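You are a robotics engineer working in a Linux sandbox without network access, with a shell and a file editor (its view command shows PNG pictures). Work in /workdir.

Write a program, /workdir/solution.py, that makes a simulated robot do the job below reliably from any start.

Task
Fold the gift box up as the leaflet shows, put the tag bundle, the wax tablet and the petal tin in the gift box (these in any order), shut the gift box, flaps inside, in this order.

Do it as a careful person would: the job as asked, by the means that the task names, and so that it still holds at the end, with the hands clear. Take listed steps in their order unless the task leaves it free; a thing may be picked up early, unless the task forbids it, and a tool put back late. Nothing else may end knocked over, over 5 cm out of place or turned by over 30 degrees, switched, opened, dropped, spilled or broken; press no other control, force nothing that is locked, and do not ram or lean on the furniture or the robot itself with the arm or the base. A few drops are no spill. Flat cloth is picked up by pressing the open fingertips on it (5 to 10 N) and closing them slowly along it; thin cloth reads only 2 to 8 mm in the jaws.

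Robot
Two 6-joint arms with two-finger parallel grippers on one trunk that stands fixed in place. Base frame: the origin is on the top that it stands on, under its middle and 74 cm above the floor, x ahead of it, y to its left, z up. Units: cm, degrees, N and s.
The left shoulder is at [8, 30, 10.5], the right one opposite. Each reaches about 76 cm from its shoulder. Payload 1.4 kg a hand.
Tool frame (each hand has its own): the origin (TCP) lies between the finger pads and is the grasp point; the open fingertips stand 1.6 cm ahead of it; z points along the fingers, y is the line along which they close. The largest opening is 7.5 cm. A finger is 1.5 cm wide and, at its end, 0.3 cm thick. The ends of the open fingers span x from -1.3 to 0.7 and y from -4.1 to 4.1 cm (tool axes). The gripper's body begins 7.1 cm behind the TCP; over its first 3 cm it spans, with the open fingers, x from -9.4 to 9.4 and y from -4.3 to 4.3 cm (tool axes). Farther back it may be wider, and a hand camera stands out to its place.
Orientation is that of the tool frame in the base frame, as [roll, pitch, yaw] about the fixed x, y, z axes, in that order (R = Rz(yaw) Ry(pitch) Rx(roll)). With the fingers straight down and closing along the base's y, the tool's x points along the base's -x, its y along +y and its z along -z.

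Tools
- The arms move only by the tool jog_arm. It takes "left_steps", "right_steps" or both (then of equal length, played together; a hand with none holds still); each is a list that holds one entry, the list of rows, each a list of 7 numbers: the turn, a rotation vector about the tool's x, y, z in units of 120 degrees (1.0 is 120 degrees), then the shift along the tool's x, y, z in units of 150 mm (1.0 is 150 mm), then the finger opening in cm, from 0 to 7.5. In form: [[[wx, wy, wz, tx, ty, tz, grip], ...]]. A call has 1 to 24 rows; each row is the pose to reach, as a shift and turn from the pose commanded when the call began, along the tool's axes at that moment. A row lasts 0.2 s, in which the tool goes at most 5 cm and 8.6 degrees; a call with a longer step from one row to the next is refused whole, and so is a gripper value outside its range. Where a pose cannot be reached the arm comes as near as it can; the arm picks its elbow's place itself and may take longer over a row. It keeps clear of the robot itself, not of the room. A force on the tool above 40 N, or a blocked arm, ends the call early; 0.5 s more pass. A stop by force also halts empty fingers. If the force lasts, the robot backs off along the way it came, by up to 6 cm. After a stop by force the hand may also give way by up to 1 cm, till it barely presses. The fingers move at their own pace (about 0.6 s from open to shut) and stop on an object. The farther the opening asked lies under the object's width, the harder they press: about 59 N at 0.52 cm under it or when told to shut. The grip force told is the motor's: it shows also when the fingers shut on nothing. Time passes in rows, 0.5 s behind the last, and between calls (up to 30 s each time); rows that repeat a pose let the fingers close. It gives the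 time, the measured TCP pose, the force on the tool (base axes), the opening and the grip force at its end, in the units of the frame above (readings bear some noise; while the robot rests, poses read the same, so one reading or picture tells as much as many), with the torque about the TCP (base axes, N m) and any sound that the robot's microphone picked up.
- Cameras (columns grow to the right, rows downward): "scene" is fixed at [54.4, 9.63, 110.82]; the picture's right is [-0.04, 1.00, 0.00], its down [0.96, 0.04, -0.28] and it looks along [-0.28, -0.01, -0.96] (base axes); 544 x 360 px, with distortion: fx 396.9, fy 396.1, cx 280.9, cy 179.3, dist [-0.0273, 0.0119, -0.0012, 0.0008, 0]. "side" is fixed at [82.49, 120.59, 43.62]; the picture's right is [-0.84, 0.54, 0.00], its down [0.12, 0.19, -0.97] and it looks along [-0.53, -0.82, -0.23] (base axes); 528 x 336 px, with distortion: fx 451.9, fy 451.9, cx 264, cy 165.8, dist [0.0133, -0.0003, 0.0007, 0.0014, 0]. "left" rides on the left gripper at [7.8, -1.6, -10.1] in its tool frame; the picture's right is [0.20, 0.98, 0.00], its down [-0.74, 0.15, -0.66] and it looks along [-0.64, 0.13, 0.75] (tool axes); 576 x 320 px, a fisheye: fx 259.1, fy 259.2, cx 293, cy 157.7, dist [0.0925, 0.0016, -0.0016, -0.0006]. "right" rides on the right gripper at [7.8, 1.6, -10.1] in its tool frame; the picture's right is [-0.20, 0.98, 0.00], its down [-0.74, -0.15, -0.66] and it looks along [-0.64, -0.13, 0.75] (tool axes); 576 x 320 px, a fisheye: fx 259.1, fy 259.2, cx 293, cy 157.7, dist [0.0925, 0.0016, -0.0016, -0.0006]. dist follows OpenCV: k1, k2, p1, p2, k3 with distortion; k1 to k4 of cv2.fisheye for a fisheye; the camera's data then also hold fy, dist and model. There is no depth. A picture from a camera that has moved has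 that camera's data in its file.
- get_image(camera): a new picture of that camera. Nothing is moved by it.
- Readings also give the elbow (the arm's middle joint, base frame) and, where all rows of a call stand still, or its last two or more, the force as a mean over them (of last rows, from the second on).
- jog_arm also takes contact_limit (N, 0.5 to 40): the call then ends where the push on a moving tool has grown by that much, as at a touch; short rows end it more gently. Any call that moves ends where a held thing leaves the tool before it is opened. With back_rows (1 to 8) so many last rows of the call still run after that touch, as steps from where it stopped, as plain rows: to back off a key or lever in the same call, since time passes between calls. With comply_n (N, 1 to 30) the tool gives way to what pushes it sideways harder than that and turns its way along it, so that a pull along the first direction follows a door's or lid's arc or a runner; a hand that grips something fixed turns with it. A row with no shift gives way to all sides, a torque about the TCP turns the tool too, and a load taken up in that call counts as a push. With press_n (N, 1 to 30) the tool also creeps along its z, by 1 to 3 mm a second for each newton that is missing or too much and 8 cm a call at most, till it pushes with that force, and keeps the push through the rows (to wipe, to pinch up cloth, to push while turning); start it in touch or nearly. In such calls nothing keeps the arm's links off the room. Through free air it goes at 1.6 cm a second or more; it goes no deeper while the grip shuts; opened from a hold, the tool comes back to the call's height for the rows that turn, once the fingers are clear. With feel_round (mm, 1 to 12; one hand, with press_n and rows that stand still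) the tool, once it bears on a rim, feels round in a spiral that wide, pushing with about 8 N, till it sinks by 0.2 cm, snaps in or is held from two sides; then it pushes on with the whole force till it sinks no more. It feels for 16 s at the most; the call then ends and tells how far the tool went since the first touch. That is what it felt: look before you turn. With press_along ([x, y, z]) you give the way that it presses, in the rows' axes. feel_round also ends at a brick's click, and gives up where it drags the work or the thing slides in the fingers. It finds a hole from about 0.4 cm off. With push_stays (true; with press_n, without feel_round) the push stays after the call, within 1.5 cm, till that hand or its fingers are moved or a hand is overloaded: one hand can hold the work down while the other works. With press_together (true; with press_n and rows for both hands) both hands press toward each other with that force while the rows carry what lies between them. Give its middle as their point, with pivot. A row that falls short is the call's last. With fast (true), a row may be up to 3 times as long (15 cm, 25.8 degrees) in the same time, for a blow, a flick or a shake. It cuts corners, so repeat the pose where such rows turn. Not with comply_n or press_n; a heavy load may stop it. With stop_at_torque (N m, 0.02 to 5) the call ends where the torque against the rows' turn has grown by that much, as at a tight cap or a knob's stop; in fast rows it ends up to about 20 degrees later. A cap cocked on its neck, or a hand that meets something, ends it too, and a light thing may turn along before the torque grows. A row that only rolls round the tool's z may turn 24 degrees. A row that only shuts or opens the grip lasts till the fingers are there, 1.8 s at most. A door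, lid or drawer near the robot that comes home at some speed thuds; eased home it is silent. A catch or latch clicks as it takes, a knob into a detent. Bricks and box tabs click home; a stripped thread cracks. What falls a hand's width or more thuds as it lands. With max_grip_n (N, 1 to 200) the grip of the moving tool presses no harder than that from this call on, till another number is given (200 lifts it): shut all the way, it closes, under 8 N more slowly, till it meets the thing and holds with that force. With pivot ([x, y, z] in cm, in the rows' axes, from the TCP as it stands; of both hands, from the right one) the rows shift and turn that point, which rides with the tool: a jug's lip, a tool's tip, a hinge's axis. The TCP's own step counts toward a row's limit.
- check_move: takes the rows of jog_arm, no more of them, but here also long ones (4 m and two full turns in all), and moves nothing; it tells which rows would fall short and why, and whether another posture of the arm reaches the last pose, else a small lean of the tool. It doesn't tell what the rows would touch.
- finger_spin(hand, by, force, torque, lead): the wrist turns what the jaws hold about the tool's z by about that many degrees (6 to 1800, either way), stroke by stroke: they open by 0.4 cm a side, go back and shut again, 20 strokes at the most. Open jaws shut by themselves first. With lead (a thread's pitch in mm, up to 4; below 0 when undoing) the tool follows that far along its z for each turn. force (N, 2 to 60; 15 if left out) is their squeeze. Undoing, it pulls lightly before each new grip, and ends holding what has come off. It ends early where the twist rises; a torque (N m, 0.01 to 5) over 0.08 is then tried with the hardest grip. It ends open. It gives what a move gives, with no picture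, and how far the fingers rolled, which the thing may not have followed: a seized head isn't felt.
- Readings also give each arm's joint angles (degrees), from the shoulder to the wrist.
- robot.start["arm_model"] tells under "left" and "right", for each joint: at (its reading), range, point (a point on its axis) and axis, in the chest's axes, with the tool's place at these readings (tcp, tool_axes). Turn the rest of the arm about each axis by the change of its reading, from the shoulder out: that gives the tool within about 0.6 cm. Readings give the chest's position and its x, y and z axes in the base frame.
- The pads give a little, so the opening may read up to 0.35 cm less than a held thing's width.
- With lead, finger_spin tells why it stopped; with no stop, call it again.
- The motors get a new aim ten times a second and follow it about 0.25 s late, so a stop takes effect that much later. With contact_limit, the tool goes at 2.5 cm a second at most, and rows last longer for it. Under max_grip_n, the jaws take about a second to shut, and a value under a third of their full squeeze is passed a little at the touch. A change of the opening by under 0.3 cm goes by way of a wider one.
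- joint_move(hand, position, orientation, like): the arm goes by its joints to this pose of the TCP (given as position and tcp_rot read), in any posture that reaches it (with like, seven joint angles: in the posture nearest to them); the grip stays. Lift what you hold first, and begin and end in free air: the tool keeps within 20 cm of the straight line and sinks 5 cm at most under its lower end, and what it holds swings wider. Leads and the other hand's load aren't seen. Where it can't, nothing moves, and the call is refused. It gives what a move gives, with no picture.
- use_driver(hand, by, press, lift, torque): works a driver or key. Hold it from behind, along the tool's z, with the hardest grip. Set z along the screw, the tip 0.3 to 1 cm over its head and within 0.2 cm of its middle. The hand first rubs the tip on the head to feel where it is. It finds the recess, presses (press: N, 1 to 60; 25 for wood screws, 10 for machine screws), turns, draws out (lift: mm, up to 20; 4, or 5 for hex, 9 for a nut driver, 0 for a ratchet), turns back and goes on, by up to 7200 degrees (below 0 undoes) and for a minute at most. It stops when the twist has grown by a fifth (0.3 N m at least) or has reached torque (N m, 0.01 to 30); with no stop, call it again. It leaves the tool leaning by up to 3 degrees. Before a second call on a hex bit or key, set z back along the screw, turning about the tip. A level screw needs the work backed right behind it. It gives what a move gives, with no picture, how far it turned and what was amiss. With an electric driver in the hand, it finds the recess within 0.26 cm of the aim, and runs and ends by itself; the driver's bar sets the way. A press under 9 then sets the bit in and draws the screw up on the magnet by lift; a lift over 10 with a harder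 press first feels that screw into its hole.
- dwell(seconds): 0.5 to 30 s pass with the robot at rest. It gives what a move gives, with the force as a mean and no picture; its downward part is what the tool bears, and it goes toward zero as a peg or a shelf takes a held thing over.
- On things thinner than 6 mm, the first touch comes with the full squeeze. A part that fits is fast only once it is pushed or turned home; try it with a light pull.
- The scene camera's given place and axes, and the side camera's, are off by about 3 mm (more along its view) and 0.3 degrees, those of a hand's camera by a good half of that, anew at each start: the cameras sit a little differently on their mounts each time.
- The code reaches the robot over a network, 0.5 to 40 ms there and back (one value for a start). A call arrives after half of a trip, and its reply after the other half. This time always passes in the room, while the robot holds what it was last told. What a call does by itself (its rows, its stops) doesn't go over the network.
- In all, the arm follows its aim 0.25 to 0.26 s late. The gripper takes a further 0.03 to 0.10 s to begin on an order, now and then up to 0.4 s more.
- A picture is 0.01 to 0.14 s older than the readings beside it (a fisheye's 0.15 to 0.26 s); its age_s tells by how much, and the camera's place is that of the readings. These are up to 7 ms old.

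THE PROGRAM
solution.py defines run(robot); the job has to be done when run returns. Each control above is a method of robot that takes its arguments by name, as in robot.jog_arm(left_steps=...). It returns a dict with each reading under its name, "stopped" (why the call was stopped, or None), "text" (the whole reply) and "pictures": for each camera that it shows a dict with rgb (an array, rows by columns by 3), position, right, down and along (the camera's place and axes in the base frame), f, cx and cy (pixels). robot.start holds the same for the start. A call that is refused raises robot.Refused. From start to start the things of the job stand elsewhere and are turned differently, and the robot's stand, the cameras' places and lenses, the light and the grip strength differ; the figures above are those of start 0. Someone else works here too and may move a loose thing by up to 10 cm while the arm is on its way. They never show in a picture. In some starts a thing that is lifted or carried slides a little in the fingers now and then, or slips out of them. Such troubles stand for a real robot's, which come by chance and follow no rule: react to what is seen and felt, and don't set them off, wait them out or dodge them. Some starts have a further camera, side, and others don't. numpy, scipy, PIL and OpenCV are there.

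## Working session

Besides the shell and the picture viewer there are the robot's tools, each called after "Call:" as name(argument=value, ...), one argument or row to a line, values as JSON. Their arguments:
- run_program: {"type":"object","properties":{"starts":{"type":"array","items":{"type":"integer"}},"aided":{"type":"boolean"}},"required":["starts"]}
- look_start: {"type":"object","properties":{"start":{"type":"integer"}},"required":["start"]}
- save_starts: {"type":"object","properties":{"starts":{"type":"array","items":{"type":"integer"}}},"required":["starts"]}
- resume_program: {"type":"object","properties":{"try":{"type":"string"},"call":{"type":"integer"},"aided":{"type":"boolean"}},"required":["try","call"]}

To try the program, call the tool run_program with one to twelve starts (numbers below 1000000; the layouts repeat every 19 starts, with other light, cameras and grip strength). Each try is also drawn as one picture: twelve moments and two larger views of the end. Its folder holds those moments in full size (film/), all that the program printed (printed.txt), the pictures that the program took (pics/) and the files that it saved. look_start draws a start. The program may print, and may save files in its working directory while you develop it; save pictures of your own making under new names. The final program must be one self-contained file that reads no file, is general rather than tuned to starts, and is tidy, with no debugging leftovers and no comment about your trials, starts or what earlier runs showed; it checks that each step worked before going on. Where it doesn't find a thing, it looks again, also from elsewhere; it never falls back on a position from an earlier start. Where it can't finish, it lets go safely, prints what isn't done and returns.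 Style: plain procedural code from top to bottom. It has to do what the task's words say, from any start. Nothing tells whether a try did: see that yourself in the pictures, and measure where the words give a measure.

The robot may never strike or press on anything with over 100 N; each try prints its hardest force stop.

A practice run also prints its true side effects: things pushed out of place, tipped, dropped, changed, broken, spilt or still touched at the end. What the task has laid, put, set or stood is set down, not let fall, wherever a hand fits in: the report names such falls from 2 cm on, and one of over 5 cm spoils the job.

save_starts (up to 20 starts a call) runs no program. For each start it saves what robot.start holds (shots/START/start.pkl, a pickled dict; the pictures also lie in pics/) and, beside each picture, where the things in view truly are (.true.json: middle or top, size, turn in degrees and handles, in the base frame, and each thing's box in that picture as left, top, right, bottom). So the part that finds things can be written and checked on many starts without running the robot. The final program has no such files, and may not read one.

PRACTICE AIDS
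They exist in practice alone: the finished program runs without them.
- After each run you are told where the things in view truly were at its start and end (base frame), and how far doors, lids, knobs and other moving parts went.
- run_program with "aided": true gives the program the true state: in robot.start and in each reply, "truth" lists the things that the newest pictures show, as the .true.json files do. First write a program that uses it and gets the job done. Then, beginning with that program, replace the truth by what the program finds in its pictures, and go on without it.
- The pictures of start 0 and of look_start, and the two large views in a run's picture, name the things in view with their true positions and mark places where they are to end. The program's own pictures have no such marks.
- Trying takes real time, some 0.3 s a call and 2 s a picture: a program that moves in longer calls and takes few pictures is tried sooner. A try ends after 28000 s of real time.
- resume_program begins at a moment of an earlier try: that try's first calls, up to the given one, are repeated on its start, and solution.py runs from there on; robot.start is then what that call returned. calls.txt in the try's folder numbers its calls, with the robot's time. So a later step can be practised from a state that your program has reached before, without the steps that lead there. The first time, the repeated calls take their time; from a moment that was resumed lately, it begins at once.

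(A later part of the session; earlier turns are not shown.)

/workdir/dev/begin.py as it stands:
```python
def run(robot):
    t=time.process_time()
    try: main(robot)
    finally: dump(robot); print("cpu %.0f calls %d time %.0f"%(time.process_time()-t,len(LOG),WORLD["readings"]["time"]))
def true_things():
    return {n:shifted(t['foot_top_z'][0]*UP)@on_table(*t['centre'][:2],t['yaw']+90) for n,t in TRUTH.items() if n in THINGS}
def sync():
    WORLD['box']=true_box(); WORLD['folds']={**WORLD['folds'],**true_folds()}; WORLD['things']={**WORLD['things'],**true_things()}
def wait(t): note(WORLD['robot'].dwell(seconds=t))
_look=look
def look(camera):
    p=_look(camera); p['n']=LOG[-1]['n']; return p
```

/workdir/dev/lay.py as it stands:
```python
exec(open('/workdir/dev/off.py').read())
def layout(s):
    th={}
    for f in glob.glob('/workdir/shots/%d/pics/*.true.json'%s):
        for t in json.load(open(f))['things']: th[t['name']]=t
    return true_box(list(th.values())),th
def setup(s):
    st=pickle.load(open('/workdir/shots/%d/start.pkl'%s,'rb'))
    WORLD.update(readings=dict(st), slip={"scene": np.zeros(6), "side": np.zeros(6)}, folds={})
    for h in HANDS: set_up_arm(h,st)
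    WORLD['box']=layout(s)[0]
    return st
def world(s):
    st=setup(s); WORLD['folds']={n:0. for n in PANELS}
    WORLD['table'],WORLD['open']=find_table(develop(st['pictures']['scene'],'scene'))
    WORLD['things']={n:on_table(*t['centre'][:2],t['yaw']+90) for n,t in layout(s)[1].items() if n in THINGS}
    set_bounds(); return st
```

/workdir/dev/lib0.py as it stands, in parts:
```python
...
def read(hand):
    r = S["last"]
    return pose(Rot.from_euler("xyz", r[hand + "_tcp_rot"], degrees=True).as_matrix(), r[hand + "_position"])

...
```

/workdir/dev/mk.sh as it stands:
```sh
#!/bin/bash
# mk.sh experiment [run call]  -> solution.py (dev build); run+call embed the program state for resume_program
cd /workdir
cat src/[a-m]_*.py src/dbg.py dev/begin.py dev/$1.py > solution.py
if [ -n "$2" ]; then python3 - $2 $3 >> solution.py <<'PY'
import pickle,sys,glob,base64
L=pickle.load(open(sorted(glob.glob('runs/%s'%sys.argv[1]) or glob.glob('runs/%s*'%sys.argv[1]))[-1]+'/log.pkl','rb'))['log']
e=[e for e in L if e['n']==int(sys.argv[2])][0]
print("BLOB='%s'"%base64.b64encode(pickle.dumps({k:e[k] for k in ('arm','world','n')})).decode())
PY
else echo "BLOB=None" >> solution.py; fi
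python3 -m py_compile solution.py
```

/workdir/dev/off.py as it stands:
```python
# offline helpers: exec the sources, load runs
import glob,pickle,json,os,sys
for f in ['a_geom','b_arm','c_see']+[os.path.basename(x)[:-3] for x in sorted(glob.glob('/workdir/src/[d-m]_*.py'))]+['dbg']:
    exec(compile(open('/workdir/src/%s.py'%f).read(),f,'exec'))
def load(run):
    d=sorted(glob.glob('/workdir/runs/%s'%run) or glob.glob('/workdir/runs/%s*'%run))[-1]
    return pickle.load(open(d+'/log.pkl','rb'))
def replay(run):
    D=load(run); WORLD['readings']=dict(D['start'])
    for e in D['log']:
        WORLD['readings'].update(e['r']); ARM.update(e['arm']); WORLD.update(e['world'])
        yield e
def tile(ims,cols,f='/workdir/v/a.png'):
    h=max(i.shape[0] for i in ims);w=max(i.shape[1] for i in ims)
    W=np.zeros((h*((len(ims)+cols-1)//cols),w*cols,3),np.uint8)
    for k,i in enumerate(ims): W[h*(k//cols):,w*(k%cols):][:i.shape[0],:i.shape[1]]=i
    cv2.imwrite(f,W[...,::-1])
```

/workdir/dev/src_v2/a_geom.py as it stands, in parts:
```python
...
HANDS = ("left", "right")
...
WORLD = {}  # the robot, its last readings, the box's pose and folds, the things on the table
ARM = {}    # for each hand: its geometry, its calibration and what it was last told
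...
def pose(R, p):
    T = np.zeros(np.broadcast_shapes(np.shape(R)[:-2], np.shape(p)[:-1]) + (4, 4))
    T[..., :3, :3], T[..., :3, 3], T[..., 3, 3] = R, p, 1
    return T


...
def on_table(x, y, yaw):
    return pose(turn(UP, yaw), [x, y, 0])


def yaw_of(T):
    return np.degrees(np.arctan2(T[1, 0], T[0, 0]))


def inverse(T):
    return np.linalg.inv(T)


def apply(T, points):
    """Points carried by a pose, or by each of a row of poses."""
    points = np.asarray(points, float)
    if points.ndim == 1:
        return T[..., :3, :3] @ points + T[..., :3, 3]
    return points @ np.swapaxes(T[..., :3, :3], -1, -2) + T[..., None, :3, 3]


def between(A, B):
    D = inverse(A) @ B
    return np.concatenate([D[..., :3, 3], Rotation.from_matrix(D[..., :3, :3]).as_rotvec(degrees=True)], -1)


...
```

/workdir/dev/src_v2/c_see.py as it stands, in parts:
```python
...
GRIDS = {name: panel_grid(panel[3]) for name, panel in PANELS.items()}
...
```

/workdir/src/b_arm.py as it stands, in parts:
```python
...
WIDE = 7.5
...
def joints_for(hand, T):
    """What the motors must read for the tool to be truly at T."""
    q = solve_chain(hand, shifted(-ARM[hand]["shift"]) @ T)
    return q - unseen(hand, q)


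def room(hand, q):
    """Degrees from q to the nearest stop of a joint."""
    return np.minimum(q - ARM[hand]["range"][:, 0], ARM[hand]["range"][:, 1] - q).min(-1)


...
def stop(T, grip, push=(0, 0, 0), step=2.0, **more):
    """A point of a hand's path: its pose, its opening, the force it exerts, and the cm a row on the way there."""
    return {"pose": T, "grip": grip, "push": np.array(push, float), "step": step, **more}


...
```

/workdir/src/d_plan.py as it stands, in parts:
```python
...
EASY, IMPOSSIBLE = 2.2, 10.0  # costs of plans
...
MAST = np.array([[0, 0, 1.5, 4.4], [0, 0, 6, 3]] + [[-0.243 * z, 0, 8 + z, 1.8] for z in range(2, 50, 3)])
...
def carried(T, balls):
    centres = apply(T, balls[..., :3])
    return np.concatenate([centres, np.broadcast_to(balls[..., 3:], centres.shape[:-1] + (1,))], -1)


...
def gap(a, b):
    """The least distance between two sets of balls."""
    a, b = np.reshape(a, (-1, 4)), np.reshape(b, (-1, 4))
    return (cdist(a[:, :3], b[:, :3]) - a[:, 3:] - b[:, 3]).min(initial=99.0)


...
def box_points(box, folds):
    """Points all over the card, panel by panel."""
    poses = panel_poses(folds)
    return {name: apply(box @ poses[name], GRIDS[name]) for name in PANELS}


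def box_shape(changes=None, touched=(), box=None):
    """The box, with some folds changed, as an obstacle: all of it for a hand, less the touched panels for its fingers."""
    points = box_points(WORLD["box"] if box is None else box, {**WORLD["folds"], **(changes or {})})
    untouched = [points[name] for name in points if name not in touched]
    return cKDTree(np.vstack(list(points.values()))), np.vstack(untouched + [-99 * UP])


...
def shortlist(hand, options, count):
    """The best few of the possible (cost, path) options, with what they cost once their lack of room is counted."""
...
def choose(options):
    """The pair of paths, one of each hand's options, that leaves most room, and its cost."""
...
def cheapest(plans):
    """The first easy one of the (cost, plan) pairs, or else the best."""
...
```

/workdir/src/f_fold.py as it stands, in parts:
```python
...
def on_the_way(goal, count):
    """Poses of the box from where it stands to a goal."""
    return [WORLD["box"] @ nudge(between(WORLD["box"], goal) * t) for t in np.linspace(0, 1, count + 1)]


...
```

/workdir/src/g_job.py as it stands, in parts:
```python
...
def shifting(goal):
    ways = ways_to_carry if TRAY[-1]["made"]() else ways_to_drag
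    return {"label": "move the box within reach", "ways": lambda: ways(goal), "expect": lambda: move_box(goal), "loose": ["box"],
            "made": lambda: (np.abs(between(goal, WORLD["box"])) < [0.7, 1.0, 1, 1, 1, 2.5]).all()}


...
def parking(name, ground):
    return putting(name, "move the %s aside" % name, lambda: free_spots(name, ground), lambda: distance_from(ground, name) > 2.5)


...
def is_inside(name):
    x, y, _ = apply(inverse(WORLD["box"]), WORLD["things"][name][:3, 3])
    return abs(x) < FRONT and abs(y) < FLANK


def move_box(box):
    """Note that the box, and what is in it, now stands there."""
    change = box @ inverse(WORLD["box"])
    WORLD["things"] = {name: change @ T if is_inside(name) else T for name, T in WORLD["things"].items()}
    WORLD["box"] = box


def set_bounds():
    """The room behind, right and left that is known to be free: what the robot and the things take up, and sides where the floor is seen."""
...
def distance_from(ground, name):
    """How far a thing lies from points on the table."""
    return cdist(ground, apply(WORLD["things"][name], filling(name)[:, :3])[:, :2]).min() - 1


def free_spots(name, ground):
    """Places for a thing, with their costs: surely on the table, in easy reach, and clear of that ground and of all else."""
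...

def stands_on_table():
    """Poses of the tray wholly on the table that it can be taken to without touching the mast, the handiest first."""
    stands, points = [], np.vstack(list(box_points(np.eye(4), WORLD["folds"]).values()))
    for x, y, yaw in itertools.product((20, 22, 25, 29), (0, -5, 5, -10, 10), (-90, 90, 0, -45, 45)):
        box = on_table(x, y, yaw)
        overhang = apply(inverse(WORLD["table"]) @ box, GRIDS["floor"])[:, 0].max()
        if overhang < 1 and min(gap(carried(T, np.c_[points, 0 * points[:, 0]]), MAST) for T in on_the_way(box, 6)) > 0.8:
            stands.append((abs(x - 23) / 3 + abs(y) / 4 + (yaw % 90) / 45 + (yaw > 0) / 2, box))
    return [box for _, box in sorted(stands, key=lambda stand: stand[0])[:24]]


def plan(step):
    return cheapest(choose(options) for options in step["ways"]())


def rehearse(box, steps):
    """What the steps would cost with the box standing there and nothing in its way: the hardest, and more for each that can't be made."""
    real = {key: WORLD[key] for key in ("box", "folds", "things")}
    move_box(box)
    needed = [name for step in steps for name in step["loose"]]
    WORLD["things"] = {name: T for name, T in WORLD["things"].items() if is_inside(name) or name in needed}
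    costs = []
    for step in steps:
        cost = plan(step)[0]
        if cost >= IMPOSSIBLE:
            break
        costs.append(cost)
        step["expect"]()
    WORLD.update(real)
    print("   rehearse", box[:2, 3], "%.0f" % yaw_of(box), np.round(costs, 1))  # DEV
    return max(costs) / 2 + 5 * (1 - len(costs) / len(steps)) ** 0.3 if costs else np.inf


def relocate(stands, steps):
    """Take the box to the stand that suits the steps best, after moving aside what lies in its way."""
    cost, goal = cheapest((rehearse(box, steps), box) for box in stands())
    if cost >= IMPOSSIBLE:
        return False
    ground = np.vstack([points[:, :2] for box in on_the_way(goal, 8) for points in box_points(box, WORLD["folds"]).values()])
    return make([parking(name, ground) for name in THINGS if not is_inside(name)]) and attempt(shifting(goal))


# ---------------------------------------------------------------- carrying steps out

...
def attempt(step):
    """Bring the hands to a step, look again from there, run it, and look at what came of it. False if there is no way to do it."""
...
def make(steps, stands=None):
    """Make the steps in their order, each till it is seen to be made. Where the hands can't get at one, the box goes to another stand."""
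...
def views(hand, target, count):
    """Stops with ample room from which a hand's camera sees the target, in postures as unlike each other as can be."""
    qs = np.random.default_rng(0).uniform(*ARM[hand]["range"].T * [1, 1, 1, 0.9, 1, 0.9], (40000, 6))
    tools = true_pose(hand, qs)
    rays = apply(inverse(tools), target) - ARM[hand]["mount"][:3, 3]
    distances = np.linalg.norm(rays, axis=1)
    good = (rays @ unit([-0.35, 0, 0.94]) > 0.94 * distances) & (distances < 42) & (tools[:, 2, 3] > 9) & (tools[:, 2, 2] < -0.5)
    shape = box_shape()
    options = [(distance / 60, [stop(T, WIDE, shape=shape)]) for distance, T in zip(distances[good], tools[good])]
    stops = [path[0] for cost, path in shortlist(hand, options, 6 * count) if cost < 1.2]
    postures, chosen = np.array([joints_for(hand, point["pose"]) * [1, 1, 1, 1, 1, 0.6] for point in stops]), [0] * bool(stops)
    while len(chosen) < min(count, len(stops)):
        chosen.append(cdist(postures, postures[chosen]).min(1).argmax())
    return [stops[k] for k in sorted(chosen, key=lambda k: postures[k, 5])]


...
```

```bash
cd /workdir && python3 - <<'E'
s=open('/workdir/src/g_job.py').read()
a=s.index('def stands_on_table'); b=s.index('# ---------------------------------------------------------------- carrying')
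s=s[:a]+'''def stands_on_table():
    """Poses of the tray on the table that it can be taken to without touching the mast, the handiest first."""
    points = np.vstack(list(box_points(np.eye(4), WORLD["folds"]).values()))
    for (x, y), yaw in itertools.product(((22, -4), (22, 3), (25, 0), (20, -8), (20, 8), (28, -6)), (-85, -120, 0, -40, 85, 120, 40)):
        box = on_table(x, y, yaw)
        beyond = apply(inverse(WORLD["table"]) @ box, GRIDS["floor"])[:, 0].max()
        if beyond < 2 and min(gap(carried(T, np.c_[points, 0 * points[:, 0]]), MAST) for T in on_the_way(box, 6)) > 0.8:
            yield box


def plan(step):
    return cheapest(choose(options) for options in step["ways"]())


def swept_ground(goal):
    """The points of the table that the box passes low over on its way to a goal."""
    points = np.vstack(list(box_points(np.eye(4), WORLD["folds"]).values()))
    return np.vstack([apply(box, points[points[:, 2] < 6])[:, :2] for box in on_the_way(goal, 8)])


def rehearse(box, steps):
    """What the steps would cost with the box standing there: more for things that must give way, and for steps that can't be made."""
    real, ground = {key: WORLD[key] for key in ("box", "folds", "things")}, swept_ground(box)
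    spots = {name: free_spots(name, ground) for name in THINGS if not parking(name, ground)["made"]()}
    if not all(spots.values()):
        return np.inf
    WORLD["things"] = {**WORLD["things"], **{name: spots[name][0][1] for name in spots}}
    move_box(box)
    costs = []
    for step in steps:
        cost = plan(step)[0]
        if cost >= IMPOSSIBLE:
            break
        costs.append(cost)
        step["expect"]()
    WORLD.update(real)
    if costs: print("   rehearse", box[:2, 3], "%.0f" % yaw_of(box), np.round(costs, 1))  # DEV
    return max(costs) / 2 + len(spots) / 2 + 4 * (1 - len(costs) / len(steps)) ** 0.5 if costs else np.inf


def relocate(stands, steps):
    """Take the box to the stand that suits the steps best, after moving aside what lies in its way."""
    cost, goal = cheapest((rehearse(box, steps), box) for box in stands())
    return cost < IMPOSSIBLE and make([parking(name, swept_ground(goal)) for name in THINGS]) and attempt(shifting(goal))


'''+s[b:]
s=s.replace('''lambda: free_spots(name, ground), lambda: distance_from(ground, name) > 2.5)''','''lambda: free_spots(name, ground),
                   lambda: is_inside(name) or distance_from(ground, name) > 2)''')
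s=s.replace('''"loose": ["box"],
            "made": lambda: (np.abs(between(goal, WORLD["box"])) < [0.7, 1.0, 1, 1, 1, 2.5]).all()}''','''"loose": ["box"]}''')
open('/workdir/src/g_job.py','w').write(s)
E
export OMP_NUM_THREADS=1 OPENBLAS_NUM_THREADS=1; python3 dev/dry.py 5 0 > /tmp/a.txt 2>&1 & python3 dev/dry.py 3 10 > /tmp/b.txt 2>&1; wait; cat /tmp/a.txt /tmp/b.txt
```

```text
== START 5
raise a side inf;    rehearse [29.17  1.49] -0 [0.2 0.2 0.5 1.2 0.5 0.8 0.1 2.1 1.6]
move wax table 1.6r; move box withi 0.4l; raise a side 0.2l; raise a side 0.2r; turn an ear in 0.5l; turn an ear in 1.2l; turn an ear in 0.5r; turn an ear in 0.8r; raise front wa 0.1l; crease front w 2.1r; lock inner wal 1.6l; raise back wal 1.8l; turn a wing in 2.5l; turn a wing in inf;    rehearse [22. -4.] -85 [1.7]
move box withi 0.5r; turn a wing in 1.7l; turn flap in inf;    rehearse [22. -4.] -120 [1.9]
move box withi 0.4r; turn flap in 1.9l; put tag bundle inf;    rehearse [20. -8.] 120 [2.2]
move box withi 0.4r; put tag bundle 2.2l; put wax tablet inf;    rehearse [22. -4.] 0 [1.3 1.1]
move box withi 0.9l; put wax tablet 1.3r; put petal tin  1.1l; shut lid inf;    rehearse [22. -4.] -85 [0.7]
move box withi 1.4r; shut lid 0.7l; 
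RESULT 5 True 55s 292
== START 0
raise a side inf;    rehearse [34.09  1.52] 0 [0.2 0.2 0.6 1.1 0.7 0.9 0.2 1.9 1.9]
move box withi 0.4l; raise a side 0.2l; raise a side 0.2r; turn an ear in 0.6l; turn an ear in 1.1l; turn an ear in 0.7r; turn an ear in 0.9r; raise front wa 0.2l; crease front w 1.9l; lock inner wal 1.9l; raise back wal 1.3l; turn a wing in 2.0l; turn a wing in inf;    rehearse [22. -4.] -85 [1.7]
move box withi 0.7r; turn a wing in 1.7l; turn flap in inf;    rehearse [22. -4.] -120 [1.8]
move box withi 0.4r; turn flap in 1.8l; put tag bundle inf;    rehearse [22. -4.] -40 [2.4 2.2 0.9]
move box withi 0.5r; put tag bundle 2.4r; put wax tablet 2.2r; put petal tin  0.9l; shut lid 1.7l; 
RESULT 0 True 51s 270
== START 3
raise a side inf;    rehearse [29.47 11.41] 45 [1.5 1.7 0.4 0.5 1.8 2.3 0.3 2.3 1. ]
move box withi 0.3l; raise a side 1.5l; raise a side 1.7r; turn an ear in 0.4l; turn an ear in 0.5l; turn an ear in 1.8l; turn an ear in 2.3l; raise front wa 0.3l; crease front w 2.3l; lock inner wal 1.0l; raise back wal 2.2l; turn a wing in 2.5r; turn a wing in 1.4r; turn flap in 2.5l; put tag bundle inf;    rehearse [22. -4.] -85 [1.3 1.2 1.7]
move box withi 0.6l; put tag bundle 1.3r; put wax tablet 1.2r; put petal tin  1.7l; shut lid 0.6l; 
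RESULT 3 True 38s 257
== START 10
raise a side inf;    rehearse [29.13  1.57] 0 [0.2 0.2 0.5 1.3 0.5 1.2 0.1 2.  1.5]
move petal tin 1.7l; move box withi 0.3l; raise a side 0.2l; raise a side 0.2r; turn an ear in 0.5l; turn an ear in 1.3l; turn an ear in 0.5r; turn an ear in 1.2r; raise front wa 0.1l; crease front w 2.0r; lock inner wal 1.5l; raise back wal 1.7l; turn a wing in inf;    rehearse [22. -4.] -85 [2.  1.7]
   rehearse [22. -4.] -40 [1.5]
   rehearse [22.  3.] -85 [2.7]
move box withi 0.5r; turn a wing in 2.0l; turn a wing in 1.7l; turn flap in inf;    rehearse [22. -4.] -120 [1.8]
move box withi 0.4r; turn flap in 1.8l; put tag bundle 1.4r; put wax tablet inf;    rehearse [22. -4.] 0 [0.9 1.1]
move box withi 1.4r; put wax tablet 0.9r; put petal tin  1.1l; shut lid inf;    rehearse [22. -4.] -85 [0.6]
move box withi 1.4r; shut lid 0.6l; 
RESULT 10 True 48s 289
```

```bash
cd /workdir && cat > dev/t.py <<'E'
exec(open('dev/lay.py').read())
for s in (6,4,3,15):
  world(s); WORLD['things']={}; set_bounds()
  for h in HANDS:
    t=time.time(); V=views(h,apply(WORLD['box'],[-3,0,0]),6); print(s,h,'%.1fs'%(time.time()-t),*[joints_for(h,v['pose']).astype(int) for v in V])
E
python3 dev/t.py; dev/mk.sh aid
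```

```text
6 left 0.3s [ 97 -44 153  31 109 -85] [ 43  36  69  79  30 -71] [ 80  19  90  53 118  25] [ 25 -60 151  57  37  60] [112 -49 142  43 126  79] [  6  25 103  75  35  89]
6 right 0.2s [ 28  -6 112  67  63 -44] [ 15 -15 114  77  74  -3] [ 23   2 104  73  69   8] [ -4 -18 129  76  49  91]
4 left 0.2s [  89   12  103   39   99 -103] [ 43  36  69  79  30 -71] [ 34 -49 146  38  54 -57] [ 80  19  90  53 118  25] [ 28  -1 110  62  47  40] [112 -49 142  43 126  79]
4 right 0.2s [ 28  -6 112  67  63 -44] [ 15 -15 114  77  74  -3] [ 23   2 104  73  69   8] [ -4 -18 129  76  49  91]
3 left 0.2s [117 -63 133  76 116 -87] [  7 -64 143  60  54 -83] [ 90  -3 120  50 104 -82] [48  9 96 65 73 14] [ 56 -64 132  74  74  83] [ -4 -18 129  76  49  91]
3 right 0.2s [ 23 -46 123  69  44 -96] [ 90  -3 120  50 104 -82] [ 26  10 111  53  30 -18] [124 -34 142  46 143  63] [ 77 -22  96  74  96  66] [ -4 -18 129  76  49  91]
15 left 0.2s [121 -72 151  70 141 -59] [ 28  -6 112  67  63 -44] [ 68 -42 122  70 113 -28] [ 40 -58 144  53  81  46] [ 79 -50 123  78 110  79] [ -4 -18 129  76  49  91]
15 right 0.2s [  89   12  103   39   99 -103] [ 43  36  69  79  30 -71] [ 28 -17 107  72  35 -59] [ 53   1 109  36  59 -24] [57 27 77 57 81 75] [  6  25 103  75  35  89]
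```

```bash
cd /workdir && python3 - <<'E'
s=open('/workdir/src/g_job.py').read()
a=s.index('    qs = np.random.default_rng(0).uniform'); b=s.index('    postures, chosen')
s=s[:a]+'''    chance, shape = np.random.default_rng(0), box_shape()
    R, distances = Rotation.from_quat(chance.normal(size=(4000, 4))).as_matrix(), chance.uniform(20, 38, 4000)
    sights = np.outer(distances, [-0.35, 0, 0.94]) + ARM[hand]["mount"][:3, 3]
    tools = pose(R, target + chance.normal(0, [3, 3, 0], (4000, 3)) - np.einsum("nij,nj->ni", R, sights))
    good = (room(hand, joints_for(hand, tools)) > 12) & (tools[:, 2, 3] > 9) & (tools[:, 2, 2] < -0.5)
    options = [(distance / 100, [stop(T, WIDE, shape=shape)]) for distance, T in zip(distances[good], tools[good])]
    stops = [path[0] for cost, path in shortlist(hand, options, 8 * count) if cost < 1.5]
'''+s[b:]
open('/workdir/src/g_job.py','w').write(s)
E
python3 dev/t.py; dev/mk.sh aid
```

```text
6 left 0.2s [ 49  -2 112  54  56 -99] [ 85   1 113  41 111 -19] [ 55  20  83  71  66 -16] [ 51 -40 154  23  59  52] [ 15   7 119  68  36  65] [71  8 97 70 87 91]
6 right 0.1s [  14  -33  140   75   42 -105] [ 82  -7 117  59  90 -81] [ 59   6 105  75  84  -7] [141 -12 141  63 147  -6] [ 18   0 125  64  49  38] [ 82 -10 120  74 104  55]
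4 left 0.2s [ 67  24  83  49  71 -80] [ 85  -6 130   6 110 -50] [ 43 -10 130  26  48 -36] [ 90  32  76  55 126 -21] [ 60  -5 128  19  66  94] [ 91  21  85  58 118  96]
4 right 0.0s [102 -13 128  71 118 -56] [ 63  -1 114  74  92 -52] [ 13 -12 124  74  59 -47] [  1 -10 124  70  60  13] [ 38 -11 118  72  71  15] [  6  -1 123  74  56  71]
3 left 0.1s [  32  -25  142   32   46 -100] [ 77 -34 133  53 100 -97] [128  -6 146  64 143 -85] [ 68  -5 118  46 107  10] [  0 -40 145  59  40  30] [ 53 -55 157  31  82  74]
3 right 0.1s [ 83 -16 141  18 105 -93] [ 38 -15 131  42  47 -71] [117 -46 148  55 138 -61] [ 72   4 108  49 107  -7] [ -3  -8 143  56  30  63] [ 75 -38 134  50 106  81]
15 left 0.1s [ 51 -51 142  65  70 -97] [ 22  -4 117  74  62 -79] [ 77   4 112  65 111 -43] [  0 -51 151  65  57  77] [ 90 -41 137  69 118  95] [ 36 -15 125  75  81 102]
15 right 0.2s [ 89   9 116  18 109 -88] [ 42   2  91  66  60 -76] [ 79  24  69  71 105 -30] [ 51   6 111  37  59  15] [61 32 65 72 73 59] [ 23 -11 148  18  33  77]
```

Call:
run_program(
  starts=[6],
  aided=true,
)

```text
start 6: the program ran to its end; ended at 1291 s after 529 calls; force stops 0; side effects: none; picture: runs/038_start6/film.png
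truly, at the start (base frame, cm): gift box middle [18.5, -9.0, 0.2], turned 89.0 degrees; tag bundle middle [24.5, -36.4, 0.8], turned -45.0 degrees; gift box inside top [18.3, -9.0, 0.3], turned 89.0 degrees; wax tablet middle [17.9, -48.0, 0.8], turned -111.0 degrees; petal tin middle [17.5, 13.9, 0.9], turned -156.0 degrees; gift box left front ear middle [26.8, -20.5, 0.2], turned to -0.0 degrees (shut 90.0, open 0.0); gift box inner wall middle [31.8, -9.3, 0.2], turned to -0.0 degrees (shut 90.0, open 0.0); gift box wall top middle [29.4, -9.3, 0.2], turned to -0.0 degrees (shut 90.0, open 0.0); gift box left side middle [18.2, -20.3, 0.2], turned to 0.0 degrees (shut 90.0, open 0.0); gift box front wall middle [26.9, -9.2, 0.2], turned to -0.0 degrees (shut 90.0, open 0.0); gift box right front ear middle [27.3, 2.1, 0.2], turned to -0.0 degrees (shut 90.0, open 0.0); gift box left back ear middle [9.8, -20.1, 0.2], turned to 0.0 degrees (shut 90.0, open 0.0); gift box right side middle [18.7, 2.3, 0.2], turned to 0.0 degrees (shut 90.0, open 0.0); gift box back wall middle [10.0, -8.8, 0.2], turned to -0.0 degrees (shut 90.0, open 0.0); gift box left lid wing middle [1.6, -18.9, 0.2], turned to 0.0 degrees (shut 90.0, open 0.0); gift box right back ear middle [10.4, 2.5, 0.2], turned to 0.0 degrees (shut 90.0, open 0.0)
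truly, at the end (base frame, cm): gift box middle [29.1, 0.7, 0.2], turned 91.0 degrees; tag bundle middle [24.5, -36.4, 0.8], turned -45.0 degrees; gift box inside top [29.0, 0.7, 0.3], turned 91.0 degrees; wax tablet middle [17.9, -48.0, 0.8], turned -111.0 degrees; petal tin middle [24.0, 30.2, 0.9], turned -90.0 degrees; gift box right front ear middle [35.2, 7.7, 2.7], turned to 83.3 degrees (shut 90.0, open 0.0); gift box right side middle [28.9, 10.2, 2.3], turned to 80.4 degrees (shut 90.0, open 0.0); gift box left side middle [29.4, -8.9, 2.3], turned to 79.8 degrees (shut 90.0, open 0.0); gift box left front ear middle [35.5, -6.0, 2.7], turned to 83.8 degrees (shut 90.0, open 0.0); gift box inner wall middle [37.7, 0.9, 4.1], turned to 59.0 degrees (shut 90.0, open 0.0); gift box right back ear middle [22.7, 7.6, 2.7], turned to 82.8 degrees (shut 90.0, open 0.0); gift box wall top middle [39.3, 0.9, 2.5], turned to 54.8 degrees (shut 90.0, open 0.0); gift box left back ear middle [23.1, -6.6, 2.7], turned to 82.1 degrees (shut 90.0, open 0.0); gift box front wall middle [37.3, 0.9, 1.1], turned to 26.9 degrees (shut 90.0, open 0.0); gift box right lid wing middle [12.3, 10.5, 0.2], turned to 0.3 degrees (shut 90.0, open 0.0); gift box left lid wing middle [12.8, -10.0, 0.2], turned to 0.8 degrees (shut 90.0, open 0.0)
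truly, parts that move: gift box left front ear turns from 90 (shut) to 0 (open) degrees: -0 at the start, -7.1 to 140.7 on the way, 83.8 at the end; gift box inner wall turns from 90 (shut) to 0 (open) degrees: -0 at the start, -0 to 106.9 on the way, 59 at the end; gift box wall top turns from 90 (shut) to 0 (open) degrees: -0 at the start, -0 to 97.9 on the way, 54.8 at the end; gift box left side turns from 90 (shut) to 0 (open) degrees: 0 at the start, 0 to 137.8 on the way, 79.8 at the end; gift box front wall turns from 90 (shut) to 0 (open) degrees: -0 at the start, -0.2 to 91.8 on the way, 26.9 at the end; gift box right front ear turns from 90 (shut) to 0 (open) degrees: -0 at the start, -9.8 to 139.8 on the way, 83.3 at the end; gift box left back ear turns from 90 (shut) to 0 (open) degrees: 0 at the start, -7 to 139.5 on the way, 82.1 at the end; gift box right side turns from 90 (shut) to 0 (open) degrees: 0 at the start, 0 to 139 on the way, 80.4 at the end
)
   [499] hardest press of base, trunk or arm so far: 36 N
[499]   9: FW=32 WT=51 | l tip(9.1 6.4 4.5) d(0.0 -0.0 -0.1) F(6 1 0)
   [500] hardest press of base, trunk or arm so far: 36 N
[500]   10: FW=34 WT=55 IW=58 | l tip(7.5 6.3 5.0) d(-0.1 -0.0 -0.1) F(6 1 0)
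   [501] hardest press of base, trunk or arm so far: 36 N
[501]   11: FW=35 WT=57 IW=60 | l tip(6.3 6.4 5.0) d(-0.3 -0.0 -0.2) F(6 2 -0)
   [502] hardest press of base, trunk or arm so far: 36 N
   [503] hardest press of base, trunk or arm so far: 36 N
[503]   15: FW=28 WT=55 IW=59 | l tip(13.6 11.2 5.8) d(0.3 0.0 -0.1) F(0 -2 -3)
   [504] hardest press of base, trunk or arm so far: 36 N
   [507] hardest press of base, trunk or arm so far: 36 N
   [508] hardest press of base, trunk or arm so far: 36 N
[509] after raise the front wall: FE+=83 FE-=84 BE+=83 BE-=82 S+=80 S-=80 FW=28 WT=55 IW=59
PLAN raise the front wall 0.15 | l az-90 dip40 cam180 | r az48 dip75 cam-86 | gap 7.8
   [510] hardest press of base, trunk or arm so far: 36 N
   [511] hardest press of base, trunk or arm so far: 36 N
   [514] hardest press of base, trunk or arm so far: 36 N
   [515] hardest press of base, trunk or arm so far: 36 N
[515]   5: | l tip(13.8 6.2 -1.7) d(0.2 -0.1 0.1) F(-1 -1 -3)
   [516] hardest press of base, trunk or arm so far: 36 N
[516]   6: | l tip(13.0 6.0 0.3) d(-0.2 -0.3 0.1) F(1 0 -3)
   [517] hardest press of base, trunk or arm so far: 36 N
[517]   7: | l tip(11.8 6.2 1.9) d(-0.6 -0.1 -0.0) F(7 -0 -1)
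   [518] hardest press of base, trunk or arm so far: 36 N
[518]   8: | l tip(10.5 6.1 3.5) d(-0.4 -0.2 -0.1) F(7 -0 -0)
   [519] hardest press of base, trunk or arm so far: 36 N
[519]   9: | l tip(9.0 6.3 4.5) d(-0.2 0.0 -0.1) F(7 1 -0)
   [520] hardest press of base, trunk or arm so far: 36 N
[520]   10: FW=31 | l tip(7.6 6.4 5.1) d(-0.0 0.1 0.0) F(6 1 -0)
   [521] hardest press of base, trunk or arm so far: 36 N
[521]   11: FW=34 | l tip(6.5 6.3 5.1) d(-0.1 -0.0 -0.1) F(6 1 0)
   [522] hardest press of base, trunk or arm so far: 36 N
   [523] hardest press of base, trunk or arm so far: 36 N
[523]   15: FW=27 | l tip(13.9 11.0 5.9) d(0.5 -0.1 0.0) F(-0 -1 -2)
   [524] hardest press of base, trunk or arm so far: 36 N
   [527] hardest press of base, trunk or arm so far: 36 N
   [528] hardest press of base, trunk or arm so far: 36 N
[529] after raise the front wall: FE+=83 FE-=84 BE+=83 BE-=82 S+=80 S-=80 FW=27 WT=55 IW=59
Not done: could not raise the front wall.
RESULT False
cpu 66 calls 529 time 1291
```

```bash
cd /workdir && grep -v "hardest press" runs/038*/printed.txt | cut -c1-175 | head -135; grep "hardest press" runs/038*/printed.txt | awk '{k=$(NF-1); if(k!=p) print; p=k}'
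```

```text
   [27] right hand short: row 15 (row 15: the arm would meet the robot's body; short by 1.1 cm and 6.0 degrees); the right forearm leant on something, up to 6 N
   [28] the right forearm leant on something, up to 6 N
   resync right [-0.1  -0.1   0.13  1.3  -0.28 -2.09]
cal 12 2235 [ 0.24 -0.29  0.03  0.06  0.82 -2.84 -0.06 -0.23 -0.44] [ 0.5   0.26 -0.14 -0.64  1.22  0.38  0.13  0.16 -0.36]
[35] cal:
things ['tag bundle', 'wax tablet', 'petal tin']
PLAN raise a side inf
   rehearse [29.3  1.5] 0 [0.2 0.2 0.5 1.2 0.5 1.2 0.1 2.  1.6]
PLAN move the petal tin aside 1.65 | l az-64 dip90 cam116 itself 1.1 | r az1 dip70 cam-179 joints 1.2 | gap 30.4
[38]   2: | l tip(-1.6 23.2 0.3) d(0.0 0.2 -0.1) F(-1 -0 1) w7.20
[39]   3: | l tip(-1.7 23.1 0.3) d(-0.1 0.0 -0.1) F(-1 -0 -0) w4.80
[40]   12: | l tip(4.2 39.3 3.0) d(-0.2 0.2 -0.0) F(4 -0 0) w4.51
[41]   14: | l tip(4.1 39.1 0.2) d(-0.3 -0.1 -0.2) F(-1 2 4) w4.51
[42]   15: | l tip(4.4 39.2 0.3) d(-0.0 -0.0 -0.1) F(-1 0 -3) w5.11
[43]   16: | l tip(4.4 39.2 7.4) d(-0.0 -0.0 0.0) F(0 -1 -2) w5.11
[46] after move the petal tin aside:
PLAN move the box within reach 0.36 | l az-68 dip65 cam112 | r az92 dip80 cam162 | gap 7.0
[51]   3: | l tip(-1.1 7.9 0.2) d(-0.1 0.4 -0.1) F(-1 -0 17) | r tip(-1.1 -7.5 0.2) d(-0.1 -0.0 -0.1) F(-1 2 12)
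[53]   7: box(9.2 9.2 4.1) | l tip(0.3 9.5 0.1) d(-0.5 0.4 -0.2) F(-7 -2 11) | r tip(-0.8 -7.2 0.1) d(-0.9 -1.3 -0.3) F(-8 -8 10)
[54]   8: box(9.4 9.4 4.3) | l tip(0.3 9.4 0.1) d(-0.4 0.5 -0.2) F(0 -3 11) | r tip(-0.7 -7.1 0.1) d(-0.7 -1.1 -0.2) F(-5 -6 8)
[55]   11: box(9.6 9.5 4.3) | l tip(0.5 8.7 5.3) d(0.0 -0.1 0.0) F(-1 -1 -4) | r tip(0.0 -6.1 5.5) d(0.3 0.1 0.2) F(-0 1 -4)
[60] after move the box within reach:
PLAN raise a side inf
   rehearse [29.3  1.5] 0 [0.2 0.2 0.5 1.2 0.5 1.2 0.1 2.  1.6]
PLAN move the box within reach 0.34 | l az-50 dip80 cam-149 | r az84 dip65 cam-96 | gap 5.6
[65]   3: | l tip(-1.4 8.0 -0.2) d(-0.4 0.5 -0.5) F(-1 0 12) | r tip(-1.3 -7.6 0.3) d(-0.3 -0.1 0.0) F(1 0 13)
[66]   7: box(1.1 1.1 -1.5) | l tip(-1.1 8.3 -0.2) d(-0.2 0.6 -0.5) F(-7 -2 7) | r tip(-1.3 -7.3 0.3) d(-0.2 -0.0 0.0) F(-5 -8 10)
[67]   8: box(1.1 1.1 -1.5) | l tip(-1.1 8.2 -0.1) d(-0.2 0.6 -0.4) F(1 -3 6) | r tip(-1.2 -7.4 0.3) d(-0.1 -0.1 0.0) F(1 0 11)
[68]   11: box(1.1 1.1 -1.5) | l tip(-0.8 7.3 5.3) d(0.1 -0.3 0.0) F(-0 1 -2) | r tip(-0.7 -7.0 5.6) d(0.4 0.4 0.3) F(0 1 -4)
[73] after move the box within reach:
PLAN raise a side 0.35 | l az-90 dip45 cam180 table 1.3 | r az49 dip62 cam-131 | gap 9.5
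   resync right [-0.2   0.45 -0.16 -0.95  0.14  0.45]
[81]   10: FE+=-3 BE+=-3 S+=136 | l tip(4.2 6.7 1.7) d(-0.1 0.0 -0.4) F(1 5 8)
[83]   14: FE+=-1 BE+=-1 S+=83 | l tip(4.4 11.7 6.8) d(0.2 0.1 -0.2) F(-1 -2 -1)
   resync right [ 0.   -0.53 -0.37  0.84 -0.68  0.44]
[90] after raise a side: S+=83
PLAN raise a side 0.16 | r az90 dip45 cam180 | l az-53 dip75 cam81 | gap 9.0
[97]   10: box(0.4 0.4 3.2) FE-=-2 BE-=-2 S-=136 | r tip(3.9 -7.1 1.7) d(0.3 0.1 -0.4) F(1 -6 8)
[99]   14: box(0.5 0.6 3.5) FE-=-1 BE-=-1 S-=82 | r tip(3.7 -12.0 7.1) d(0.5 0.3 0.1) F(-0 1 -2)
[105] after raise a side: S+=83 S-=82
PLAN turn an ear in 0.47 | l az-90 dip83 cam-180 | r az66 dip75 cam-114 | gap 6.1
[111]   2: | l tip(9.0 9.4 2.2) d(-0.1 0.0 -0.0) F(0 1 3) w4.01
[112]   3: | l tip(9.0 9.3 2.2) d(-0.1 -0.1 0.0) F(-8 4 1) w0.18
[114]   10: tilt1 FE+=139 | l tip(3.5 7.0 2.7) d(0.0 -0.3 0.3) F(5 -3 3) w0.20
[116]   13: FE+=83 | l tip(6.4 6.2 2.7) d(0.0 -0.1 0.1) F(-6 4 -1) w0.17
[117]   14: | l tip(6.4 6.2 2.7) d(0.0 -0.0 0.1) F(-4 3 -0) w1.97
[118]   15: | l tip(6.5 7.0 6.8) d(0.1 0.2 -0.2) F(-1 -0 -3) w1.97
[124] after turn an ear in: FE+=82 S+=82 S-=82
PLAN turn an ear in 1.13 | l az-26 dip73 cam2 | r az105 dip50 cam-22 | gap 3.2
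[132]   2: box(0.1 0.2 0.0) | l tip(-8.6 9.4 2.0) d(-0.0 0.2 -0.1) F(-2 -1 2) w3.98
[133]   3: box(0.1 0.2 0.0) BE+=0 | l tip(-8.6 9.0 2.1) d(-0.0 -0.2 -0.1) F(1 -5 -1) w0.21
[134]   10: box(-0.8 2.7 9.4) tilt3 BE+=68 S+=85 BW=-5 LID=3 W-=1 | l tip(-6.9 6.5 2.9) d(0.0 0.0 0.0) F(1 -6 -0) w0.21
   FAILED
   resync left [-0.04 -0.43  0.34  1.37  0.79  1.96]
   resync right [-0.61  0.14 -0.35 -3.36 -1.19  0.39]
[146] after turn an ear in: FE+=82 BE+=34 S+=82 S-=82 BW=-1 W-=1
PLAN turn an ear in 0.49 | l az-90 dip82 cam33 | r az57 dip62 cam156 | gap 5.9
[153]   2: LID=1 | l tip(-8.5 7.6 2.3) d(0.0 -0.1 -0.2) F(1 -0 3) w4.02
[154]   3: | l tip(-8.3 7.5 2.3) d(0.2 -0.2 -0.1) F(2 -5 -0) w0.19
[156]   9: BE+=140 | l tip(-3.5 7.3 2.3) d(-0.1 -0.1 -0.2) F(3 -4 1) w0.19
[158]   12: BE+=84 BW=-0 | l tip(-6.3 6.2 2.5) d(0.0 -0.1 -0.1) F(2 -5 0) w0.19
[159]   13: | l tip(-6.2 6.2 2.6) d(0.0 -0.1 -0.1) F(-0 -4 0) w2.02
[160]   14: | l tip(-6.3 6.9 7.1) d(0.0 -0.1 0.1) F(-2 0 -4) w2.02
[166] after turn an ear in: FE+=82 BE+=83 S+=81 S-=82 W-=1
PLAN turn an ear in 0.90 | r az90 dip82 cam180 joints 0.6 | l az-83 dip75 cam143 | gap 5.6
[172]   2: | r tip(9.1 -9.6 2.5) d(-0.0 -0.2 0.3) F(-0 -1 3) w4.02
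[173]   3: FE-=0 | r tip(9.1 -9.3 2.5) d(-0.0 0.1 0.3) F(-4 -2 1) w0.19
[175]   10: tilt1 FE-=140 S-=83 | r tip(3.6 -7.4 3.1) d(0.0 -0.1 0.6) F(4 4 5) w0.20
[177]   13: FE-=84 | r tip(6.3 -6.2 3.0) d(-0.1 -0.0 0.3) F(-7 -5 -1) w0.18
[178]   14: S-=82 | r tip(6.4 -6.2 2.8) d(-0.0 -0.0 0.2) F(-6 -3 -0) w1.95
[179]   15: | r tip(6.4 -6.8 6.7) d(-0.0 0.1 -0.4) F(-1 1 -3) w1.95
[185] after turn an ear in: FE+=82 FE-=83 BE+=83 S+=81 S-=82 W-=1
PLAN turn an ear in 1.33 | r az90 dip82 cam-22 joints 0.6 | l az-123 dip62 cam8 | gap 4.0
[193]   2: | r tip(-8.9 -8.4 2.1) d(-0.1 -0.2 -0.3) F(1 -2 3) w3.97
[194]   3: BE-=22 | r tip(-8.8 -8.1 2.2) d(0.0 0.2 -0.2) F(-2 -4 -0) w0.22
[196]   9: tilt1 BE-=139 BW=-1 LID=2 | r tip(-3.4 -7.3 2.4) d(-0.0 0.1 -0.1) F(-6 -4 -2) w0.22
[198]   12: BE-=83 BW=0 LID=0 | r tip(-6.2 -6.0 2.4) d(0.1 0.2 -0.2) F(5 4 0) w0.22
[199]   13: | r tip(-6.4 -6.4 2.4) d(-0.1 -0.2 -0.3) F(4 5 -0) w2.03
[200]   14: | r tip(-6.3 -7.0 6.8) d(0.0 -0.2 -0.2) F(-1 0 -2) w2.03
[207] after turn an ear in: FE+=82 FE-=83 BE+=83 BE-=82 S+=81 S-=82 W-=1
PLAN raise the front wall 0.16 | l az-90 dip40 cam180 | r az40 dip75 cam-94 | gap 7.4
[213]   5: FW=8 WT=2 | l tip(13.5 6.5 -2.3) d(-0.1 0.2 -0.5) F(-1 1 -6)
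[214]   6: FW=21 WT=4 IW=2 | l tip(13.0 6.4 -0.4) d(-0.3 0.1 -0.6) F(0 2 -6)
[215]   7: box(0.2 -0.1 -1.0) FW=38 | l tip(12.0 6.7 1.8) d(-0.2 0.1 -0.2) F(7 1 -5)
[216]   8: box(0.2 -0.1 -1.0) FW=56 | l tip(10.6 6.7 3.2) d(-0.2 0.1 -0.3) F(7 2 -5)
[217]   9: box(0.2 -0.2 -1.2) FE+=85 FE-=86 S+=80 S-=81 FW=73 | l tip(9.0 6.6 4.8) d(0.2 0.0 0.2) F(7 2 -2)
[218]   10: box(0.2 -0.2 -1.2) FE+=88 FE-=88 FW=83 | l tip(7.7 6.5 5.3) d(0.4 -0.1 0.2) F(8 3 -0)
[219]   11: box(0.2 -0.2 -1.2) FE+=91 FE-=91 FW=91 | l tip(6.8 6.4 5.5) d(0.5 -0.2 0.4) F(8 2 -2)
[221]   15: box(0.1 -0.2 -0.6) FE+=83 FE-=84 FW=52 WT=1 | l tip(13.5 11.3 5.9) d(0.4 -0.1 -0.1) F(0 -1 -3)
[227] after raise the front wall: FE+=83 FE-=84 BE+=83 BE-=82 S+=80 S-=81 FW=52 WT=1 IW=1 W-=1
PLAN crease the front wall's top 1.87 | l az-90 dip60 cam90 | r az39 dip62 cam171 fingers 0.8 | gap 2.0
[233]   3: FE+=86 FE-=86 FW=75 WT=3 | l tip(7.2 1.7 6.8) d(0.7 -0.3 0.3) F(6 -5 2) w2.06
[234]   4: FW=77 WT=7 IW=7 | l tip(7.0 1.7 6.7) d(0.5 -0.3 0.2) F(1 1 3) w0.21
[235]   5: FE+=89 FE-=89 FW=88 WT=10 IW=9 | l tip(5.6 1.8 6.7) d(-0.2 -0.2 0.2) F(3 0 8) w0.20
[236]   6: FE+=90 WT=20 IW=15 | l tip(4.9 1.8 6.3) d(-0.3 -0.2 0.2) F(1 -1 9) w0.20
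[237]   7: FE+=88 FW=84 WT=43 | l tip(4.5 1.7 5.8) d(-0.1 -0.3 -0.0) F(-1 3 10) w0.20
[238]   8: FE+=86 FE-=86 FW=75 WT=57 | l tip(5.1 1.7 5.5) d(0.0 -0.3 -0.2) F(-0 0 10) w0.20
[239]   9: FE+=84 FE-=85 FW=70 WT=66 IW=14 | l tip(5.5 1.7 5.3) d(-0.1 -0.3 -0.2) F(2 -1 9) w0.20
[240]   10: FE+=83 FW=61 WT=79 | l tip(6.1 1.7 4.9) d(-0.0 -0.3 -0.2) F(-1 -6 7) w0.20
[242]   13: box(-0.0 0.3 0.7) FE+=82 FW=49 WT=51 IW=4 | l tip(8.3 1.7 5.7) d(0.2 0.1 -0.1) F(-5 6 0) w0.20
[243]   14: box(-0.0 0.3 0.7) WT=48 | l tip(8.2 1.4 5.8) d(0.0 -0.2 -0.0) F(-3 4 -2) w1.99
[244]   15: box(0.0 0.3 0.9) | l tip(7.5 3.7 9.6) d(0.3 -0.1 0.0) F(-1 -1 -4) w1.99
[250] after crease the front wall's top: FE+=82 FE-=84 BE+=83 BE-=82 S+=80 S-=80 FW=49 WT=48 IW=3 W-=1
PLAN lock the inner wall 1.42 | l az-90 dip78 cam90 joints 1.0 palm 1.2 | r az5 dip62 cam-67 | gap 3.5
[257]   4: FE+=90 FE-=89 FW=83 WT=56 | l tip(6.5 -0.1 6.6) d(-0.4 -0.1 -0.2) F(6 -6 1) w5.00
[258]   5: FE+=102 FE-=101 S+=82 S-=82 FW=92 WT=57 IW=8 | l tip(5.3 -0.0 5.9) d(-0.2 -0.0 -0.1) F(7 -5 4) w4.99
[259]   6: S+=84 S-=84 WT=68 IW=15 | l tip(5.0 -0.0 4.8) d(-0.1 -0.0 -0.1) F(7 -5 6) w4.99
[260]   7: FE+=98 FE-=98 S+=90 S-=90 WT=87 IW=13 | l tip(4.9 0.0 3.7) d(-0.0 -0.0 -0.1) F(1 -1 6) w4.65
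[261]   8: FE+=90 FE-=90 FW=87 WT=98 IW=22 | l tip(4.9 0.0 2.8) d(0.0 -0.0 0.0) F(2 -1 8) w3.66
[262]   9: IW=41 | l tip(5.1 0.2 1.7) d(0.0 0.1 -0.2) F(-1 1 7) w3.07
[263]   10: FW=89 IW=55 | l tip(5.4 0.1 1.5) d(0.1 0.1 0.1) F(-1 1 6) w2.32
[264]   11: WT=93 IW=66 | l tip(5.6 0.2 1.5) d(0.0 0.1 0.3) F(-3 2 6) w1.90
[265]   12: S+=88 S-=88 FW=90 WT=75 IW=94 | l tip(5.7 0.1 1.5) d(-0.2 0.1 0.3) F(-5 4 6) w1.39
[266]   13: IW=95 | l tip(5.6 0.1 1.4) d(-0.3 0.0 0.2) F(3 -2 21) w1.35
[267]   14: WT=73 IW=96 | l tip(5.5 0.1 1.4) d(-0.0 0.1 0.2) F(4 -3 21) w1.32
[268]   15: WT=70 IW=104 | l tip(5.9 0.2 1.4) d(-0.2 0.2 0.2) F(-3 3 19) w1.12
[269]   16: IW=107 | l tip(5.8 -0.0 1.6) d(-0.1 -0.0 0.4) F(4 -1 2) w1.03
[270]   17: FW=87 IW=84 | l tip(5.6 -0.1 1.6) d(-0.2 -0.1 0.3) F(2 -2 2) w3.03
[271]   18: FE+=84 FE-=84 S+=84 S-=84 FW=53 WT=54 IW=59 | l tip(6.3 -0.2 8.9) d(0.5 -0.2 -0.1) F(-0 0 -3) w3.02
[278] after lock the inner wall: FE+=84 FE-=84 BE+=83 BE-=82 S+=84 S-=84 FW=53 WT=54 IW=59 W-=1
PLAN lock the inner wall 0.99 | l az-90 dip66 cam90 | r az5 dip50 cam-93 | gap 3.8
[284]   4: | l tip(5.5 0.2 6.5) d(-1.4 0.2 -0.3) F(5 -4 2) w5.02
[285]   5: | l tip(4.3 0.5 5.3) d(-1.1 0.5 -0.7) F(5 -4 1) w5.02
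[286]   6: FE+=82 FE-=80 FW=44 WT=56 | l tip(5.3 0.6 4.2) d(0.3 0.6 -0.7) F(4 -3 2) w5.04
[287]   7: FE-=77 FW=35 WT=58 IW=60 | l tip(6.2 0.5 3.6) d(1.3 0.5 -0.2) F(2 -0 5) w4.61
[288]   8: S-=86 FW=29 WT=61 IW=61 | l tip(6.9 0.4 3.1) d(2.1 0.3 0.3) F(5 -1 6) w3.78
[289]   9: FE-=78 S+=86 S-=88 FW=21 WT=66 | l tip(7.5 0.4 2.6) d(2.4 0.3 0.7) F(4 2 8) w3.06
[290]   10: S+=83 S-=89 FW=16 WT=68 IW=62 | l tip(7.3 -0.9 2.6) d(2.0 -1.0 1.2) F(4 6 7) w2.41
[291]   11: FE+=83 FE-=84 S+=81 S-=81 FW=32 WT=55 IW=59 | l tip(2.4 -0.4 0.2) d(-3.2 -0.4 -1.0) F(1 -0 2) w1.70
[292]   12: FW=25 WT=52 | l tip(4.6 1.0 0.1) d(-1.3 0.9 -1.1) F(-6 3 2) w0.78
[293]   13: | l tip(4.6 1.1 0.0) d(-1.2 1.0 -1.2) F(-5 1 4) w0.77
[294]   14: | l tip(4.4 1.2 -0.1) d(-1.1 1.1 -1.3) F(3 -2 14) w0.77
[295]   15: | l tip(4.6 1.2 -0.1) d(-1.6 1.1 -1.3) F(-6 2 10) w0.77
[296]   16: WT=49 IW=54 | l tip(5.1 0.2 0.7) d(-0.7 0.2 -0.5) F(3 -3 -1) w0.81
[297]   17: FW=20 WT=44 IW=49 | l tip(5.8 -0.0 1.2) d(-0.0 -0.1 -0.1) F(-1 -1 -4) w3.00
   [134] the left forearm leant on something, up to 40 N; hardest press of base, trunk or arm so far: 36 N; stopped in row 19 (right hand): the arm was blocked (forearm on the other arm); the commanded pose is
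   [135] hardest press of base, trunk or arm so far: 36 N
```

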